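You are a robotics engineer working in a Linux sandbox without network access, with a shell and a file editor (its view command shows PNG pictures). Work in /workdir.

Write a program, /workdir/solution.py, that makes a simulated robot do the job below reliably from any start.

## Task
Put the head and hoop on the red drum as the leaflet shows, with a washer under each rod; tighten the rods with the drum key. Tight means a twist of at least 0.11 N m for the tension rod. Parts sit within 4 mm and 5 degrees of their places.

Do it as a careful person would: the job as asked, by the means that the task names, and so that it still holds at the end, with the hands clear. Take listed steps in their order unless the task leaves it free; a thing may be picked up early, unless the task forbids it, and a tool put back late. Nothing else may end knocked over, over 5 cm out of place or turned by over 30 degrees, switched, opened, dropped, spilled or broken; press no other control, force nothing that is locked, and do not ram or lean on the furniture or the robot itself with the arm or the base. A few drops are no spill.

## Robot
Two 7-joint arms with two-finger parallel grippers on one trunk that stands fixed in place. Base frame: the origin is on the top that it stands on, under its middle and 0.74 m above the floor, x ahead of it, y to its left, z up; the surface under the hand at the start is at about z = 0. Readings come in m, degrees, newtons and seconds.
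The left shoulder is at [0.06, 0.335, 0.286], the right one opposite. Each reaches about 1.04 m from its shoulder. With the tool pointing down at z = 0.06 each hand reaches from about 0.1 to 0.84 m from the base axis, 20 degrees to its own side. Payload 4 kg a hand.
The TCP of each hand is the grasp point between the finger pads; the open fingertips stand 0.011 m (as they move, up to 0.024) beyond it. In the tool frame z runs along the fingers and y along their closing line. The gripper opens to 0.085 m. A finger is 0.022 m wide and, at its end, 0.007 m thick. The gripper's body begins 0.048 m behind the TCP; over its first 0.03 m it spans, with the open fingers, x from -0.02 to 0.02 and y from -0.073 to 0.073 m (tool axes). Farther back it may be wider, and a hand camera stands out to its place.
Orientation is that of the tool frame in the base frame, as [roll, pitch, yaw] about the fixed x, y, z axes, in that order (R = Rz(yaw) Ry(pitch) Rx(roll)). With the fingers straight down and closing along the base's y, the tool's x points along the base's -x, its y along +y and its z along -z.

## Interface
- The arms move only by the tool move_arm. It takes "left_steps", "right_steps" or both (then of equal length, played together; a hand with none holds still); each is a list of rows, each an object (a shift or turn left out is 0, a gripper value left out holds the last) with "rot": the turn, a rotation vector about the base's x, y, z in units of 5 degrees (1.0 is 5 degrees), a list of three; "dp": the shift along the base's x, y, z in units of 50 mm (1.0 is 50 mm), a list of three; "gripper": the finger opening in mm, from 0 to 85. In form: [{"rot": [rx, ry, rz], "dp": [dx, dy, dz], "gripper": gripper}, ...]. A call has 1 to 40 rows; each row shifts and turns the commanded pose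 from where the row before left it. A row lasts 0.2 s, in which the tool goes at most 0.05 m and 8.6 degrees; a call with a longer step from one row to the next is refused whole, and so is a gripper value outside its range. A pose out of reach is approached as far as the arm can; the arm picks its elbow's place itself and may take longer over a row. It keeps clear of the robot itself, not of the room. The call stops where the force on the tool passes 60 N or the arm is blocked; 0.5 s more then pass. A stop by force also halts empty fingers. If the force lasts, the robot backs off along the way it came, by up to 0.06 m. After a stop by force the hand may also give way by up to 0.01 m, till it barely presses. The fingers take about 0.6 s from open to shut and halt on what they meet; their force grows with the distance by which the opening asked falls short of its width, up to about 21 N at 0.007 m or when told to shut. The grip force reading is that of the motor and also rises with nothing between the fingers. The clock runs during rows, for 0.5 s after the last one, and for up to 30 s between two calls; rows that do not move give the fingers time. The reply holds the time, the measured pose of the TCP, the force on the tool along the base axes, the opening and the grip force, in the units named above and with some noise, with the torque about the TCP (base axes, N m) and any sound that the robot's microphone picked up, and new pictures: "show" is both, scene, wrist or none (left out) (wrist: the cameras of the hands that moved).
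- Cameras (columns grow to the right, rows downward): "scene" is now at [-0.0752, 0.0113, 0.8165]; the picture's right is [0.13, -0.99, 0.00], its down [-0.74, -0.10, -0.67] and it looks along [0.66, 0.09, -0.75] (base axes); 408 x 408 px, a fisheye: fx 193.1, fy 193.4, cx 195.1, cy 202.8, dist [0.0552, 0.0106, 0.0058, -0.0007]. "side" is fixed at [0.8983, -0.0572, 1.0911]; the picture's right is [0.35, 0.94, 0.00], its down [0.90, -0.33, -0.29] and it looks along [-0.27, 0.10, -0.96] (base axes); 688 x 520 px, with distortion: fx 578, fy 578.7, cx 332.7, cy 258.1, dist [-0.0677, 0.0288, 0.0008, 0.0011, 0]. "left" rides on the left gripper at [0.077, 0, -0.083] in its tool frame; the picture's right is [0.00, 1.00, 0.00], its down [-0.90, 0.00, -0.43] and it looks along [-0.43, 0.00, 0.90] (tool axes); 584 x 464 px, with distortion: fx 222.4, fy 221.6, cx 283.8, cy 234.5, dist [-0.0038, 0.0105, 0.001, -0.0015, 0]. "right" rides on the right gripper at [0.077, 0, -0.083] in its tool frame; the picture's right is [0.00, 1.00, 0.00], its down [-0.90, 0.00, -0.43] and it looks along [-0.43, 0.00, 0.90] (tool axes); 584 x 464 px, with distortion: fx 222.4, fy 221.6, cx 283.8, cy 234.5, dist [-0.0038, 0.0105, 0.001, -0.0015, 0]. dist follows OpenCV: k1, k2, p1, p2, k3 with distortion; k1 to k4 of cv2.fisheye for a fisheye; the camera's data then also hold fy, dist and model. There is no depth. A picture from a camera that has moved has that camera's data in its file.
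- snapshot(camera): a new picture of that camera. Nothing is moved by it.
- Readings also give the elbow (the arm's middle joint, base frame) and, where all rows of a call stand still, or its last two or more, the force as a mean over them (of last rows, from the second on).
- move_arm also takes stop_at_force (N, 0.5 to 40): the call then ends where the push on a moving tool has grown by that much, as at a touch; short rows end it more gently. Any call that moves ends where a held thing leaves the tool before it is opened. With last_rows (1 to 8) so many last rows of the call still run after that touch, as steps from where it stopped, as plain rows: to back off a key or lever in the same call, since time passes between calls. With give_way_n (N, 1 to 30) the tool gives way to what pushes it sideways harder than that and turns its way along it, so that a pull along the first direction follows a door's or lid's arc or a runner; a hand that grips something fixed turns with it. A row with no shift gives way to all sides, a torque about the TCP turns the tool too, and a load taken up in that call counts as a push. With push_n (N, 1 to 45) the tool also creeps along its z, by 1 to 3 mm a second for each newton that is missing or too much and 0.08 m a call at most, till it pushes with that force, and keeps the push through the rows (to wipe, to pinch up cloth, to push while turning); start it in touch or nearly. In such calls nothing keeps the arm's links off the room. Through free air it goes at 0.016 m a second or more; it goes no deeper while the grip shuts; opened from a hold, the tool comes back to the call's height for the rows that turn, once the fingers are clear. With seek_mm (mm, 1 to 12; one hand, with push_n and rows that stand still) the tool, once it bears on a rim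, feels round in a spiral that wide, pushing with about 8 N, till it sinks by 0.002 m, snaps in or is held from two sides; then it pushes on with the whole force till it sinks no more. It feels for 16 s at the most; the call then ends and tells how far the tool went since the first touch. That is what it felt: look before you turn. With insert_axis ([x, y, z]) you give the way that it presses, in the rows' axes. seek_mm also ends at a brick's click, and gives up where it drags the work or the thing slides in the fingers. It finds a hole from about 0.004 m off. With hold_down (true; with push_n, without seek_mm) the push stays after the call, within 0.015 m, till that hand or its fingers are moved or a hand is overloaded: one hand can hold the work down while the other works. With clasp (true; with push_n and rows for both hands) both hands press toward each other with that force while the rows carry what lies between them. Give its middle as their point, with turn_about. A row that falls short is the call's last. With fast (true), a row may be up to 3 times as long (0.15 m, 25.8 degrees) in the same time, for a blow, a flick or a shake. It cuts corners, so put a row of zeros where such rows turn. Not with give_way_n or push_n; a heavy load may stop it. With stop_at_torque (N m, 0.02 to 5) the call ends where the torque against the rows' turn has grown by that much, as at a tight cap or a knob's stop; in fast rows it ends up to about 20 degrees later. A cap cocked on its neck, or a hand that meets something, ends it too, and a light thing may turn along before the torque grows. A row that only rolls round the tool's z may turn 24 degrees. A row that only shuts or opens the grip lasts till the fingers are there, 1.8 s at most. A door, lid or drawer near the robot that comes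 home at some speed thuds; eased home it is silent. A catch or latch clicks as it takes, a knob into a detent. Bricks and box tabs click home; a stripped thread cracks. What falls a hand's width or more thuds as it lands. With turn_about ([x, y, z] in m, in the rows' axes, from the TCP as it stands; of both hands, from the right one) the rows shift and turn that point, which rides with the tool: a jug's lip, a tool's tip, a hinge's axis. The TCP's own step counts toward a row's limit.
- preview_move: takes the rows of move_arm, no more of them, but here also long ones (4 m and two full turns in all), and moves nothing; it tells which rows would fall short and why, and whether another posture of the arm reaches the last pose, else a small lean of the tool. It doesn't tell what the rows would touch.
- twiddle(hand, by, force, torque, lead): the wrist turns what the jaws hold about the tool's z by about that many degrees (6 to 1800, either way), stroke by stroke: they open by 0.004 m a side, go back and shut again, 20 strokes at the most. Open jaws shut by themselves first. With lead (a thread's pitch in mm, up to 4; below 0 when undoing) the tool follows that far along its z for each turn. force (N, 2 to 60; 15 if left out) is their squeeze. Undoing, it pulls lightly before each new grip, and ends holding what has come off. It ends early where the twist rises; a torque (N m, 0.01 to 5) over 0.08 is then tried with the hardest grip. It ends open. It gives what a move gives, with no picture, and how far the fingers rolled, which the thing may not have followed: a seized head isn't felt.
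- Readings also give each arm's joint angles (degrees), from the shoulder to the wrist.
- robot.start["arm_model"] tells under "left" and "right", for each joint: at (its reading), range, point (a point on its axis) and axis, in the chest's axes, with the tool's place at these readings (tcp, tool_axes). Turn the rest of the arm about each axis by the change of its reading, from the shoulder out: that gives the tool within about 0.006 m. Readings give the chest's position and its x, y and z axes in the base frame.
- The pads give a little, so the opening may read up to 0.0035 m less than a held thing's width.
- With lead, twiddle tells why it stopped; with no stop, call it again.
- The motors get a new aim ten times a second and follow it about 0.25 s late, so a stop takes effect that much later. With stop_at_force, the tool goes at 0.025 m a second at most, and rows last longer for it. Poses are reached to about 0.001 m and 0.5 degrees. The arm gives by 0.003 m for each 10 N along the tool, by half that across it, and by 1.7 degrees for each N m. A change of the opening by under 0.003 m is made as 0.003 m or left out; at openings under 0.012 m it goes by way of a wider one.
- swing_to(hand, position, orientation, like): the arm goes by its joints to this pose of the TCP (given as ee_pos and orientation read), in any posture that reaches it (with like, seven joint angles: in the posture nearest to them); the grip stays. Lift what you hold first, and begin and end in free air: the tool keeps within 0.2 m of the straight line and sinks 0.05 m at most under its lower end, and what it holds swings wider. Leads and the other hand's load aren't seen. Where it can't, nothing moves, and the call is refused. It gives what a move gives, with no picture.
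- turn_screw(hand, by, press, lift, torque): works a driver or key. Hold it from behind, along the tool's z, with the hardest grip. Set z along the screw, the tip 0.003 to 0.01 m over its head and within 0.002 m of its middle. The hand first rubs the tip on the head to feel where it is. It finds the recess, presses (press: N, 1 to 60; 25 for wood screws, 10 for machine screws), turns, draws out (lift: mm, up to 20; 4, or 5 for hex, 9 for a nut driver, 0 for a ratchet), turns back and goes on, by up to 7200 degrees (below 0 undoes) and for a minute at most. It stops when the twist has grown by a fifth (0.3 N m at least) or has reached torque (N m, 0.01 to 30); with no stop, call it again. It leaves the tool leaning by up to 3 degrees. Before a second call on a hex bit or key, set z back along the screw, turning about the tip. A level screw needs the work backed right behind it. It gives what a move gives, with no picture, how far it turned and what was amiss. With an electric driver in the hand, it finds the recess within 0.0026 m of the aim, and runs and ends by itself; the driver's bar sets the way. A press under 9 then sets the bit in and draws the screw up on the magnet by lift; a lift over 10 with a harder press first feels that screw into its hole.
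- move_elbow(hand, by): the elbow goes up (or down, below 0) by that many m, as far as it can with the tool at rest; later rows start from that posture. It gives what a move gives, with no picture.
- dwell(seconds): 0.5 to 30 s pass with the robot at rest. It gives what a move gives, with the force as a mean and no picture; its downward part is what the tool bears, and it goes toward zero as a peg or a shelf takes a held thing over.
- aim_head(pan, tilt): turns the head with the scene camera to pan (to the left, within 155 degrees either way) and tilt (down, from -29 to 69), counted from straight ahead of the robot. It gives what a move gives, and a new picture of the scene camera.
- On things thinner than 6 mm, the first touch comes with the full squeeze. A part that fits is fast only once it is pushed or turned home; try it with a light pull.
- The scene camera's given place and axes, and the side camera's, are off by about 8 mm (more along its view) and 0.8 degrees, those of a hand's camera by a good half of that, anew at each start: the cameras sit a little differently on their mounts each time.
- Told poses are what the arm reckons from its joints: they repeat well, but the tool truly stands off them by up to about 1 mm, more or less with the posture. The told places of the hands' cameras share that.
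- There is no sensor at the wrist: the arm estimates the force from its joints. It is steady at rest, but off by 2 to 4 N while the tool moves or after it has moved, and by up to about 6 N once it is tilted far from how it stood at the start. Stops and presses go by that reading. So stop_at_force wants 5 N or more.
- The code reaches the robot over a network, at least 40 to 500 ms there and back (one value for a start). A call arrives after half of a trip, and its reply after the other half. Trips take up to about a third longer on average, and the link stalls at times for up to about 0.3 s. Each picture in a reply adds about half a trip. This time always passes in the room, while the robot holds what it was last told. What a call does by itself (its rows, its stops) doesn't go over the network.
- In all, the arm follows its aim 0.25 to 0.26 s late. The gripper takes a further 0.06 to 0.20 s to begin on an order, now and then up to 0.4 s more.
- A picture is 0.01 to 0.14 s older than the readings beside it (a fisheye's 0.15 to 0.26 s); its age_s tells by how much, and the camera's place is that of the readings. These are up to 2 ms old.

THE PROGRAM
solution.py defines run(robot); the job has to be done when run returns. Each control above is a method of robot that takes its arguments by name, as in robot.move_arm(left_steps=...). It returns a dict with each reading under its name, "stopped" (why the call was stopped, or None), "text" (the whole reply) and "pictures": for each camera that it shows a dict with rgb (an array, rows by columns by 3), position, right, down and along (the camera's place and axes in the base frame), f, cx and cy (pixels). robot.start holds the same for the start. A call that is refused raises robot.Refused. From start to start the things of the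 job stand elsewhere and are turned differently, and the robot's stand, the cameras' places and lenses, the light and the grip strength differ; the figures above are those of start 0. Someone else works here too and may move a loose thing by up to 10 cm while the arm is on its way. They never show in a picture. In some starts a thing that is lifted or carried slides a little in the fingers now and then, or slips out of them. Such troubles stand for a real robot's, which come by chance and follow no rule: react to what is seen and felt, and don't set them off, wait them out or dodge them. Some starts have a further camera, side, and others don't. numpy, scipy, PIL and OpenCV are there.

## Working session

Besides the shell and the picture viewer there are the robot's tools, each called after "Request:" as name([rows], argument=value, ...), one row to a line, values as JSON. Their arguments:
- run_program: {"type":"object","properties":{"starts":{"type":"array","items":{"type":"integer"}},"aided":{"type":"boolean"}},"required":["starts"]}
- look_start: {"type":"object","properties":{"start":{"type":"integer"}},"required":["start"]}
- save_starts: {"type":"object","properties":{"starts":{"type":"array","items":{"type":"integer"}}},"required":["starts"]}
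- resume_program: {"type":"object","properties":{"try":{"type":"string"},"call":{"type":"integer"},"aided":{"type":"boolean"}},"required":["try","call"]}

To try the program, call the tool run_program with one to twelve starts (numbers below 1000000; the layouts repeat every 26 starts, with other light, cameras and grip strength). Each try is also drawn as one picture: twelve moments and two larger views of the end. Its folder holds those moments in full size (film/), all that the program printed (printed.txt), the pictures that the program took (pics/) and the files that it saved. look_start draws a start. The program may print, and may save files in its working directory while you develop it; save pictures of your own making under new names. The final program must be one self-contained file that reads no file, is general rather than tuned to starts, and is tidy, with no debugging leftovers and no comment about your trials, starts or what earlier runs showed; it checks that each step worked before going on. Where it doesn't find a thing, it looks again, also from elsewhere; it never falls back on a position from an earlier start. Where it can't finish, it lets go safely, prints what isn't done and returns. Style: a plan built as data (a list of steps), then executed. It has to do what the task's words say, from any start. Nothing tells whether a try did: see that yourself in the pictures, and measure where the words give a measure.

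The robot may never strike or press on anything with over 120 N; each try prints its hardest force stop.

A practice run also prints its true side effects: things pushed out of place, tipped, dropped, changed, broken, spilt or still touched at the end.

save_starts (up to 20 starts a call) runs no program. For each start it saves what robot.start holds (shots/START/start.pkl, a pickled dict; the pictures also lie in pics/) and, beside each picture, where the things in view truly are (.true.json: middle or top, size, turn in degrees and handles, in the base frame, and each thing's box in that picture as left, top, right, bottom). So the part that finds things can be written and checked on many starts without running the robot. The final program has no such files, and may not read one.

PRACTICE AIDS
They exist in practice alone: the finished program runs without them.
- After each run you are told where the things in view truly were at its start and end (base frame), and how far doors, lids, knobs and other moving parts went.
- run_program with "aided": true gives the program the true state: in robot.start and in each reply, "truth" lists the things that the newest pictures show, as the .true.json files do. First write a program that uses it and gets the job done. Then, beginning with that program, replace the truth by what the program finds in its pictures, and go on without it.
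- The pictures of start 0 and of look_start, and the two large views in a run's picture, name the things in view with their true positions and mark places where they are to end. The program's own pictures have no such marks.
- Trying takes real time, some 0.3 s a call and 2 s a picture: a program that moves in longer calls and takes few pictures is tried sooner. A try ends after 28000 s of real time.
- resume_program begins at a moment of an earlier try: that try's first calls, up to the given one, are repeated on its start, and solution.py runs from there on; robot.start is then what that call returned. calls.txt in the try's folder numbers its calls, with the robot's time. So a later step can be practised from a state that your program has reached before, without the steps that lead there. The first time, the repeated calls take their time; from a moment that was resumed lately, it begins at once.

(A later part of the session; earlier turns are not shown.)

```bash
cd /workdir && cat src/a_base.py src/b_view.py src/c_rig.py
```

```text
"""Assemble the red drum: head, hoop, four washers, four rods, then tighten with the key.

Lengths are in metres and angles in degrees, in the robot's base frame. Everything is
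found with the two hand cameras, by fitting outlines of the parts to the pictures.
"""
from dataclasses import dataclass
from itertools import product

import cv2
import numpy as np
from scipy.ndimage import gaussian_filter1d
from scipy.optimize import least_squares, minimize
from scipy.spatial.transform import Rotation

UP = np.array([0.0, 0.0, 1.0])

# The robot.
CAMERA_AT, CAMERA_PITCH = np.array([0.077, 0.0, -0.083]), 25.5
FINGER_HALF, WIDE_OPEN = 0.011, 0.085
WRIST, REACH, WRIST_END = 0.309, 0.729, 170.0
CRUISE, USUAL_POSTURE = 0.21, [-35, 20, -30, 80, 10, 80, 0]

# Shapes of the parts. A (radius, height) pair is a circular edge, measured from the part's foot.
SHELL_RIM = ((0.1000, 0.0965), (0.0918, 0.0965))
SHELL_RADIUS, SHELL_TOP = 0.100, 0.100
LUG_CIRCLE, LUG_TOP, LUG_RADIUS, LUG_MOUTH = 0.122, 0.063, 0.0082, 0.0038
HEAD_RING, HEAD_TALL, HEAD_RADIUS = 0.0327, 0.0175, 0.1085
HEAD_ON_STAND, HEAD_SEAT, HOOP_SEAT, HOOP_LOOSE = 0.060, 0.084, 0.083, 0.0847
HOOP_LIP = (0.1092, 0.0283)
HOOP_INNER_TOP, HOOP_INNER_FOOT = (0.1040, 0.0262), (0.1040, 0.0080)
EAR_TOP, EAR_HOLE, EAR_ROUND = 0.0110, 0.0050, 0.0100
LEAFLET_FACE = np.array([(0.0, -0.21, 0.0), (0.0, 0.21, 0.0), (-0.135, 0.21, 0.265), (-0.135, -0.21, 0.265)])
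RACK_TOP, RACK_HALF, RACK_ENDS, RACK_PITCH, KEY_SLOT = 0.030, 0.018, (-0.02, 0.34), 0.038, 0.315
WASHER_RADIUS, WASHER_TALL, WASHER_BORE = 0.0071, 0.008, 0.0030
ROD_LONG, ROD_SQUARE, ROD_COLLAR, ROD_SEAT, ROD_PITCH = 0.060, 0.0051, (0.00545, 0.051), 0.060, 0.00106
KEY_TALL, KEY_WING, KEY_SOCKET = 0.040, (0.046, 0.007, 0.015), 0.008
EAR_SEAT = HOOP_SEAT + EAR_TOP


class Trouble(Exception):
    """A step did not come out as it should."""


# ---------------------------------------------------------------- geometry

def heading(angle):
    """Level unit vector(s) at this angle from the base's x."""
    a = np.radians(angle)
    return np.stack([np.cos(a), np.sin(a), np.zeros_like(a)], -1)


def bearing(vector):
    return float(np.degrees(np.arctan2(vector[1], vector[0])))


def wrap(angle, period=360.0):
    return (angle + period / 2) % period - period / 2


def norm(vector):
    return float(np.linalg.norm(vector))


def level(point, z=0.0):
    return np.array([point[0], point[1], z])


def turn(rotvec):
    return Rotation.from_rotvec(rotvec, degrees=True).as_matrix()


def rotvec(matrix):
    return Rotation.from_matrix(matrix).as_rotvec(degrees=True)


def tool_axes(camera_side, lean=0.0, toward=0.0):
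    """Fingers down, the camera on the side `camera_side`, the wrist leaning `toward` a heading."""
    return turn(lean * heading(toward + 90)) @ turn(camera_side * UP) @ np.diag([1.0, -1.0, -1.0])


def side_and_lean(axes):
    """The camera's side and the lean (a level rotation vector) of tool axes."""
    across = np.cross(-UP, axes[:, 2])
    lean = across / max(norm(across), 1e-9) * np.degrees(np.arctan2(norm(across), -axes[2, 2]))
    return bearing(turn(-lean) @ axes[:, 0]), lean


@dataclass
class Pose:
    """Place and axes of a tool."""
    at: np.ndarray
    axes: np.ndarray

    @property
    def side(self):
        return side_and_lean(self.axes)[0]

    def shifted(self, shift):
        return Pose(self.at + shift, self.axes)

    def turned(self, angle, about):
        spin = turn(angle * UP)
        return Pose(about + spin @ (self.at - about), spin @ self.axes)

    def point(self, in_tool):
        return self.at + np.asarray(in_tool) @ self.axes.T


def pose_with(in_tool, at, axes):
    """The pose that brings a point of the tool to a place."""
    return Pose(np.asarray(at, float) - axes @ in_tool, axes)


def viewpoint(eye, side, pitch=0.0):
    """The camera at `eye`, looking down, or by `pitch` back toward its fingers."""
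    return pose_with(CAMERA_AT, eye, tool_axes(side, pitch - CAMERA_PITCH, side))


def fingertip(opening):
    """How far the fingertips stand beyond the TCP at this opening."""
    return 0.011 + 0.95 * (np.sqrt(0.05715 ** 2 - (opening / 2 - 0.0049) ** 2) - 0.043)


# An outline is an array of rows (x, y, z, tx, ty, tz): points on edges, with their tangents.

def arc(radius, z, count=90, start=0.0, end=360.0, centre=(0.0, 0.0)):
    angles = start + (end - start) * (np.arange(count) + 0.5) / count
    return np.hstack([level(centre, z) + radius * heading(angles), heading(angles + 90)])


def segment(a, b, count=8):
    a, b = np.array(a, float), np.array(b, float)
    points = a + np.outer((np.arange(count) + 0.5) / count, b - a)
    return np.hstack([points, np.tile((b - a) / norm(b - a), (count, 1))])


def post(eye, radius, low, high):
    """The edges of an upright cylinder, as seen from `eye`."""
    toward = bearing(eye)
    sides = [segment(foot + low * UP, foot + high * UP, int((high - low) / 0.0015))
             for foot in radius * heading(toward + np.array([90, -90]))]
    return np.vstack([arc(radius, high, 28), arc(radius, low, 14, toward - 90, toward + 90), *sides])


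def block(eye, size, top, rounding):
    """The silhouette of an upright box with rounded edges, as seen from `eye`."""
    half, centre, edges = np.diag(np.array(size) / 2 - rounding), (top - size[2] / 2) * UP, []
    for k, s, t in product(range(3), (1, -1), (1, -1)):
        along, a, b = half[k], s * half[k - 1], t * half[k - 2]
        sight = eye - centre - a - b
        if (sight @ a) * (sight @ b) < 0:
            out = np.cross(along, sight)
            middle = centre + a + b + rounding * out / norm(out) * np.sign(out @ (a + b))
            edges.append(segment(middle - along, middle + along, 5 + int(size[k] / 0.004)))
    return np.vstack(edges)


def placed(outline, origin, yaw=0.0, tilt=(0.0, 0.0)):
    axes = turn([tilt[0], tilt[1], 0.0]) @ turn(yaw * UP)
    return np.hstack([outline[:, :3] @ axes.T + origin, outline[:, 3:] @ axes.T])


# ---------------------------------------------------------------- pictures

def sample(image, pixels):
    flat = pixels.reshape(-1, 2).astype(np.float32)
    padded = np.resize(flat, (-(-len(flat) // 512), 512, 2))
    values = cv2.remap(image, padded, None, cv2.INTER_LINEAR, borderMode=cv2.BORDER_REPLICATE)
    return values.reshape(-1, *image.shape[2:])[:len(flat)].reshape(pixels.shape[:-1] + image.shape[2:])


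class View:
    """A hand camera's picture with the place it was taken from."""

    def __init__(self, picture, pose, opening, mount):
        self.picture, self.pose, self.opening = picture, pose, opening
        self.rgb = picture["rgb"].astype(np.float32)
        self.log = np.log(self.rgb + 15)
        told = np.array([picture["right"], picture["down"], picture["along"]], float).T
        self.told = np.array(picture["position"], float), Rotation.from_matrix(told).as_matrix()
        self.tensors = {}
        self.remount(mount)
        self.open_sight = self.outside_gripper()

    def remount(self, mount):
        """Correct the told camera pose by a shift and a turn (rad) in the camera's axes."""
        place, axes = self.told
        self.eye = place + axes @ mount[:3]
        self.frame = axes @ Rotation.from_rotvec(mount[3:]).as_matrix()

    def project(self, points):
        c = (points - self.eye) @ self.frame
        depth = np.maximum(c[..., 2], 1e-3)
        x, y = np.clip(c[..., 0] / depth, -3, 3), np.clip(c[..., 1] / depth, -3, 3)
        k1, k2, p1, p2, k3 = self.picture["dist"]
        r2 = x * x + y * y
        flat = np.minimum(r2, 3.2)
        gain = 1 + flat * (k1 + flat * (k2 + flat * k3))
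        u = x * gain + 2 * p1 * x * y + p2 * (r2 + 2 * x * x)
        v = y * gain + p1 * (r2 + 2 * y * y) + 2 * p2 * x * y
        p = self.picture
        return np.stack([p["f"] * u + p["cx"], p["fy"] * v + p["cy"]], -1)

    def outside_gripper(self):
        """Mask of the pixels that the hand's own gripper leaves free."""
        half, tip = self.opening / 2, fingertip(self.opening)
        finger = [(0.0125, half - 0.001, tip + 0.001), (0.0125, half + 0.009, tip + 0.001),
                  (0.0135, half - 0.001, tip - 0.04), (0.0135, half + 0.014, tip - 0.03)]
        links = [(0.02, half, tip - 0.04), (0.015, half + 0.022, tip - 0.036), (0.012, half / 2 + 0.044, -0.03),
                 (0.012, half / 2 + 0.044, -0.065), (0.02, 0.011, -0.056), (0.02, 0.03, -0.07)]
        palm = [(0.019, 0.0, -0.05), (0.019, 0.03, -0.05), (0.035, 0.0, -0.078), (0.035, 0.03, -0.078)]
        mask = np.zeros(self.rgb.shape[:2], np.uint8)
        mask[4:-4, 4:-4] = 1
        for corners in (finger, links, palm):
            for side in (1, -1):
                body = np.array([(x * s, y * side, z) for x, y, z in corners for s in (1, -1)])
                pixels = self.project(self.pose.point(body)).astype(np.int32)
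                cv2.fillConvexPoly(mask, cv2.convexHull(pixels), 0)
        return cv2.erode(mask, np.ones((3, 3), np.uint8)).astype(np.float32)

    def sees(self, points):
        return sample(self.open_sight, self.project(points)) > 0.99

    def trace(self, outline):
        """Pixels of an outline and its unit normals in the picture."""
        pixels = self.project(outline[..., :3])
        along = self.project(outline[..., :3] + 2e-4 * outline[..., 3:]) - pixels
        along /= np.linalg.norm(along, axis=-1, keepdims=True) + 1e-12
        return pixels, np.stack([along[..., 1], -along[..., 0]], -1)

    def tensor(self, blur):
        """Colour structure tensor, scaled so that faint and strong edges count nearly alike."""
        if blur not in self.tensors:
            smooth = cv2.GaussianBlur(self.log, (0, 0), blur)
            gx, gy = (cv2.Scharr(smooth, -1, *d) * (blur + 0.7) / 32 for d in ((1, 0), (0, 1)))
            parts = np.dstack([(gx * gx).sum(2), (gx * gy).sum(2), (gy * gy).sum(2)])
            size = np.sqrt(parts[..., 0] + parts[..., 2])
            floor = 0.04 + 0.6 * cv2.dilate(size, np.ones((3, 3), np.uint8))
            self.tensors[blur] = parts / ((size + 1e-4) * floor)[..., None] * self.open_sight[..., None]
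        return self.tensors[blur]

    def edges(self, outline, blur=0.7):
        """For each outline point, about 1 on an edge that runs its way, and 0 on average elsewhere."""
        pixels, n = self.trace(outline)
        t = sample(self.tensor(blur), pixels)
        across = t[..., 0] * n[..., 0] ** 2 + 2 * t[..., 1] * n[..., 0] * n[..., 1] + t[..., 2] * n[..., 1] ** 2
        whole = t[..., 0] + t[..., 2]
        return across * (across / (whole + 1e-6)) ** 2 - 0.31 * whole

    def colours(self, points):
        return sample(self.rgb, self.project(points))

    def dark_line(self, outline, reach):
        """Where a thin dark line crosses the outline's normals, within `reach` pixels."""
        pixels, normals = self.trace(outline)
        steps = np.arange(-reach, reach + 0.01, 0.25)
        across = sample(self.log.mean(2), pixels[:, None] + normals[:, None] * steps[:, None])
        ridge = gaussian_filter1d(across, 3.5, axis=1, order=2, mode="nearest")
        rows, best = np.arange(len(ridge)), ridge[:, 2:-2].argmax(1) + 2
        a, b, c = (ridge[rows, best + k] for k in (-1, 0, 1))
        offset = steps[best] + 0.125 * (a - c) / np.minimum(a - 2 * b + c, -1e-9)
        good = self.sees(outline[:, :3]) & (abs(offset) < reach - 0.6) & (b > 8e-4)
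        return pixels + normals * offset[:, None], normals, good


def agreement(views, outline_in, blur=0.7):
    """Mean edge response of `outline_in(view)` over the points that the views see."""
    total, count = 0.0, 0
    for view in views:
        outline = outline_in(view)
        total += view.edges(outline, blur).sum()
        count += view.sees(outline[:, :3]).sum()
    return total / max(count, 1)


def fit(views, model, guess, steps, blurs=(1.5, 0.7)):
    """Move `guess` so that the outlines `model(values, view)` lie on edges; also give the match."""
    values, steps = np.array(guess, float), np.array(steps, float)
    for blur in blurs:
        def cost(change):
            moved = values + change * steps
            return -sum(view.edges(model(moved, view), blur).sum() for view in views)
        simplex = np.vstack([np.zeros(len(values)), np.eye(len(values)) * blur])
        found = minimize(cost, simplex[0], method="Nelder-Mead",
                         options={"initial_simplex": simplex, "xatol": 0.03, "fatol": 0.02, "maxfev": 500})
        values = values + found.x * steps
    return values, agreement(views, lambda view: model(values, view))


def grid(centre, reach, step, z=0.0):
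    """Level grid of points within `reach` (one value, or one each for x and y) of a centre."""
    rx, ry = np.broadcast_to(reach, 2)
    xs, ys = (np.arange(-round(r / step), round(r / step) + 1) * step for r in (rx, ry))
    return level(centre, z) + np.stack(np.meshgrid(xs, ys, [0.0], indexing="ij"), -1).reshape(-1, 3)


def search(views, outline, origins, blur, count=1):
    """The origins, well apart and best first, at which an outline meets the most edges."""
    shifts = np.hstack([origins, np.zeros_like(origins)])
    scores = np.concatenate([sum(view.edges(outline + part[:, None], blur).sum(1) for view in views)
                             for part in np.array_split(shifts, -(-len(shifts) // 500))])
    best = []
    for _ in range(count):
        best.append(origins[scores.argmax()])
        scores[np.linalg.norm(origins - best[-1], axis=1) < 0.012] = -np.inf
    return best


def unhidden(outline, view, centre, discs):
    """The outline without the points that level discs (radius, z) around `centre` hide from a view."""
    points, keep = outline[:, :3], np.ones(len(outline), bool)
    for radius, z in discs:
        crossing = points + (view.eye - points) * ((z - points[:, 2]) / (view.eye[2] - points[:, 2]))[:, None]
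        keep &= (points[:, 2] > z - 0.0005) | (np.linalg.norm(crossing[:, :2] - centre[:2], axis=1) > radius)
    return outline[keep]


# ---------------------------------------------------------------- room and arms

def gripper_points(opening):
    """Points on the hull of a gripper and its camera, in the tool's axes."""
    half, tip = opening / 2, fingertip(opening)
    profile = [(0.011, half, tip), (0.011, half + 0.007, tip), (0.011, half, tip - 0.012),
               (0.011, half + 0.008, tip - 0.012), (0.011, half, tip - 0.024), (0.0135, half + 0.012, tip - 0.024),
               (0.0135, half + 0.018, tip - 0.038), (0.0195, half + 0.004, tip - 0.042),
               (0.0195, half + 0.004, tip - 0.056), (0.0195, half / 2 + 0.04, -0.042),
               (0.02, 0.0, -0.048), (0.02, 0.015, -0.048), (0.02, 0.03, -0.048), (0.02, 0.073, -0.06),
               (0.038, 0.0, -0.078), (0.032, 0.03, -0.078), (0.02, 0.073, -0.078),
               (0.045, 0.0, -0.14), (0.032, 0.032, -0.14)]
    hull = [(x * s, y * side, z) for x, y, z in profile for s in (1, 0, -1) for side in (1, -1)]
    camera = [(x, y, z) for x, z in ((0.058, -0.09), (0.096, -0.072), (0.107, -0.095)) for y in (-0.022, 0, 0.022)]
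    return np.array(hull + camera)


def from_post(points, centre, radius, top):
    """Distance of points from an upright cylinder; below 0 inside it."""
    out, up = np.linalg.norm(points[..., :2] - centre[:2], axis=-1) - radius, points[..., 2] - top
    return np.hypot(np.maximum(out, 0), np.maximum(up, 0)) + np.minimum(np.maximum(out, up), 0)


def from_box(points, centre, axes, half):
    beyond = abs((points - centre) @ axes) - half
    return np.linalg.norm(np.maximum(beyond, 0), axis=-1) + np.minimum(beyond.max(-1), 0)


def between(start, end, step, step_turn, extra_turn=0.0):
    """Poses from `start` to `end`; the turn about the vertical may go the long way round."""
    (side0, lean0), (side1, lean1) = side_and_lean(start.axes), side_and_lean(end.axes)
    swing = wrap(side1 - side0) + extra_turn
    count = int(np.ceil(max(norm(end.at - start.at) / step, np.hypot(swing, 1.3 * norm(lean1 - lean0)) / step_turn, 1)))
    return [Pose(start.at + (end.at - start.at) * u, turn(lean0 + (lean1 - lean0) * u) @ tool_axes(side0 + swing * u))
            for u in np.arange(1, count + 1) / count]


def row(shift=(0.0, 0.0, 0.0), spin=(0.0, 0.0, 0.0)):
    return {"dp": [float(x) / 0.05 for x in shift], "rot": [float(x) / 5 for x in spin]}


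class Rig:
    """The robot, with its newest readings."""

    def __init__(self, robot):
        self.robot, self.readings = robot, robot.start
        self.left, self.right = self.hands = [Hand(self, name) for name in ("left", "right")]

    def call(self, control, **arguments):
        try:
            self.readings = getattr(self.robot, control)(**arguments)
        except self.robot.Refused as refusal:
            raise Trouble(f"the robot refused a move ({refusal})") from refusal
        for hand in self.hands:
            hand.check_aim()
        return self.readings["stopped"]

    def play(self, paths, opening=None, **options):
        """Take each hand through its poses, in step; tell why it stopped early, if it did."""
        count = max(map(len, paths.values()))
        for first in range(0, count, 40):
            steps = {}
            for hand, poses in paths.items():
                poses = [hand.aim] + (poses + poses[-1:] * count)[first:min(first + 40, count)]
                if norm(poses[1].at - poses[0].at) > 0.049:
                    raise Trouble(f"the {hand.name} hand fell behind on its way")
                rows = [row(b.at - a.at, rotvec(b.axes @ a.axes.T)) for a, b in zip(poses, poses[1:])]
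                if opening is not None:
                    rows[0]["gripper"] = 1000 * min(opening, WIDE_OPEN)
                steps[hand.name + "_steps"], hand.aim = rows, poses[-1]
            stopped = self.call("move_arm", **steps, **options)
            if stopped:
                for hand in paths:
                    hand.aim = hand.pose
                return stopped
        return None

    def move(self, goals, step=0.04, opening=None, **options):
        paths = {hand: between(hand.aim, goal, step, 8.0) for hand, goal in goals.items()}
        return self.play(paths, opening, **options)


class Hand:
    """One arm with its gripper and camera."""

    def __init__(self, rig, name):
        self.rig, self.name, self.outward = rig, name, 1 if name == "left" else -1
        model, chest = rig.readings["arm_model"][name], np.array(rig.readings["chest position"])
        self.zero, self.limits = np.array(model["at"]), np.array(model["range"])[:, 1]
        self.pivots, self.hinges = np.array(model["point"]) + chest, np.array(model["axis"])
        self.hinges /= np.linalg.norm(self.hinges, axis=1, keepdims=True)
        self.home = Pose(np.array(model["tcp"]) + chest, Rotation.from_matrix(np.array(model["tool_axes"]).T).as_matrix())
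        self.shoulder = self.pivots[1]
        self.mount, self.braced = np.zeros(6), False
        self.aim = self.pose

    def read(self, what):
        return np.array(self.rig.readings[f"{self.name}_{what}"], float)

    @property
    def pose(self):
        return Pose(self.read("ee_pos"), Rotation.from_euler("xyz", self.read("orientation"), degrees=True).as_matrix())

    @property
    def opening(self):
        return float(self.read("grip_width"))

    @property
    def wrist(self):
        """The last joint's angle, counted so that it grows as the tool rolls clockwise."""
        return self.outward * float(self.read("joint angles")[6])

    def check_aim(self):
        """Rows count from the commanded pose, which the robot resets where the arm fell short of it."""
        pose = self.pose
        if norm(pose.at - self.aim.at) > (0.015 if self.braced else 0.005) or norm(rotvec(pose.axes @ self.aim.axes.T)) > 2.5:
            self.aim = pose

    def spare_reach(self, pose):
        return REACH - norm(pose.at - WRIST * pose.axes[:, 2] - self.shoulder)

    def within_reach(self, pose):
        """The pose, drawn level toward the shoulder as far as needed."""
        wrist = pose.at - WRIST * pose.axes[:, 2] - self.shoulder
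        excess = norm(wrist[:2]) - np.sqrt(max(REACH ** 2 - wrist[2] ** 2, 0.0))
        return pose.shifted(-max(excess, 0.0) * heading(bearing(wrist)))

    def wrist_angles(self, poses):
        """The last joint's angle at each pose of a path, foreseen from the arm's model."""
        q, angles = self.read("joint angles"), []
        for pose in poses:
            for _ in range(3):
                spin, shift, pivots, hinges = np.eye(3), np.zeros(3), [], []
                for pivot, hinge, joint in zip(self.pivots, self.hinges, turn(self.hinges * (q - self.zero)[:, None])):
                    pivots.append(spin @ pivot + shift)
                    hinges.append(spin @ hinge)
                    shift, spin = shift + spin @ (pivot - joint @ pivot), spin @ joint
                at, hinges = spin @ self.home.at + shift, np.array(hinges)
                error = np.r_[pose.at - at, 0.3 * np.radians(rotvec(pose.axes @ (spin @ self.home.axes).T))]
                jacobian = np.vstack([np.cross(hinges, at - pivots).T, 0.3 * hinges.T])
                q = q + np.degrees(jacobian.T @ np.linalg.solve(jacobian @ jacobian.T + 1e-4 * np.eye(6), error))
                q[3] = max(q[3], 3.0)
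            angles.append(q[6])
        return np.array(angles)

    def route(self, goal, height=0.0, then=()):
        """Up to `height`, across, and down to the goal, turning the way that the wrist allows."""
        start = self.aim
        height = height if norm(level(goal.at - start.at)) > 0.065 or abs(wrap(goal.side - start.side)) > 15 else min(height, max(start.at[2], goal.at[2]))
        rise, over = (pose.shifted(max(height - pose.at[2], 0.0) * UP) for pose in (start, goal))
        up = between(start, rise, 0.03, 8.0) + [rise] if rise.at[2] > start.at[2] + 0.001 else []
        down = [over] + between(over, goal, 0.025, 8.0) if over.at[2] > goal.at[2] + 0.001 else []
        ways = [[self.within_reach(pose) for pose in up + between(rise, over, 0.04, 8.0, extra) + down]
                for extra in (0.0, 360.0, -360.0) if abs(wrap(goal.side - start.side) + extra) < 365]
        return min(ways, key=lambda way: len(way) + 10 * max(abs(self.wrist_angles(way + list(then))).max(), 176))

    def travel(self, goal, height=0.0, opening=None, then=()):
        way = self.route(goal, height, then)
        stopped = self.rig.play({self: way + way[-1:] * 2}, opening)
        if stopped:
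            raise Trouble(f"the {self.name} hand was stopped on its way ({stopped})")
        if norm(self.pose.at - way[-1].at) > 0.02:
            raise Trouble(f"the {self.name} hand did not get there")
        self.rebase()

    def rebase(self):
        """In free air, count the next rows from where the tool really is."""
        if norm(self.pose.at - self.aim.at) > 0.0012:
            self.aim = Pose(self.pose.at, self.aim.axes)

    def move(self, goal, step=0.04, opening=None, **options):
        return self.rig.move({self: goal}, step, opening, **options)

    def rise(self, by, step=0.01, **options):
        return self.move(self.within_reach(self.aim.shifted(by * UP)), step, **options)

    def settle(self, goal, tip, within=0.0005):
        """Bring a point of the tool to its place by the readings; a small hop each time frees the joints."""
        for _ in range(3):
            error = goal.point(tip) - self.pose.point(tip)
            if norm(error[:2]) < within and abs(error[2]) < 0.001:
                break
            aim = Pose(self.aim.at + (error if norm(error) > 0.002 else 0.6 * error), goal.axes)
            hop = aim.shifted(0.002 * UP)
            self.rig.play({self: between(self.aim, hop, 0.01, 4.0) + [hop, aim]})

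    def feel(self, goal, force=6.0, step=0.002):
        """Go gently toward a pose; tell whether something was touched."""
        return bool(self.move(goal, step, stop_at_force=force))

    def grip(self, opening):
        self.rig.play({self: [self.aim]}, opening)
        return self.opening

    def look(self):
        picture = self.rig.robot.snapshot(camera=self.name)["pictures"][self.name]
        return View(picture, self.pose, self.opening, self.mount)

    def look_from(self, pose, height=CRUISE, opening=None):
        self.travel(pose, height, opening)
        return self.look()

    def park(self):
        goal = Pose(np.array([0.45, 0.42 * self.outward, 0.28]), tool_axes(0.0))
        if norm(self.aim.at - goal.at) > 0.01:
            self.travel(goal, CRUISE)

    def unwind(self):
        """Swing an arm whose shoulder is turned far round into the usual posture."""
        if abs(self.read("joint angles")[0]) > 90:
            goal = Pose(np.array([0.50, 0.42 * self.outward, 0.38]), tool_axes(0.0))
            self.travel(goal, goal.at[2])
            self.rig.call("swing_to", hand=self.name, position=goal.at.tolist(), orientation=[180, 0, 0], like=USUAL_POSTURE)
            self.aim = self.pose
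```

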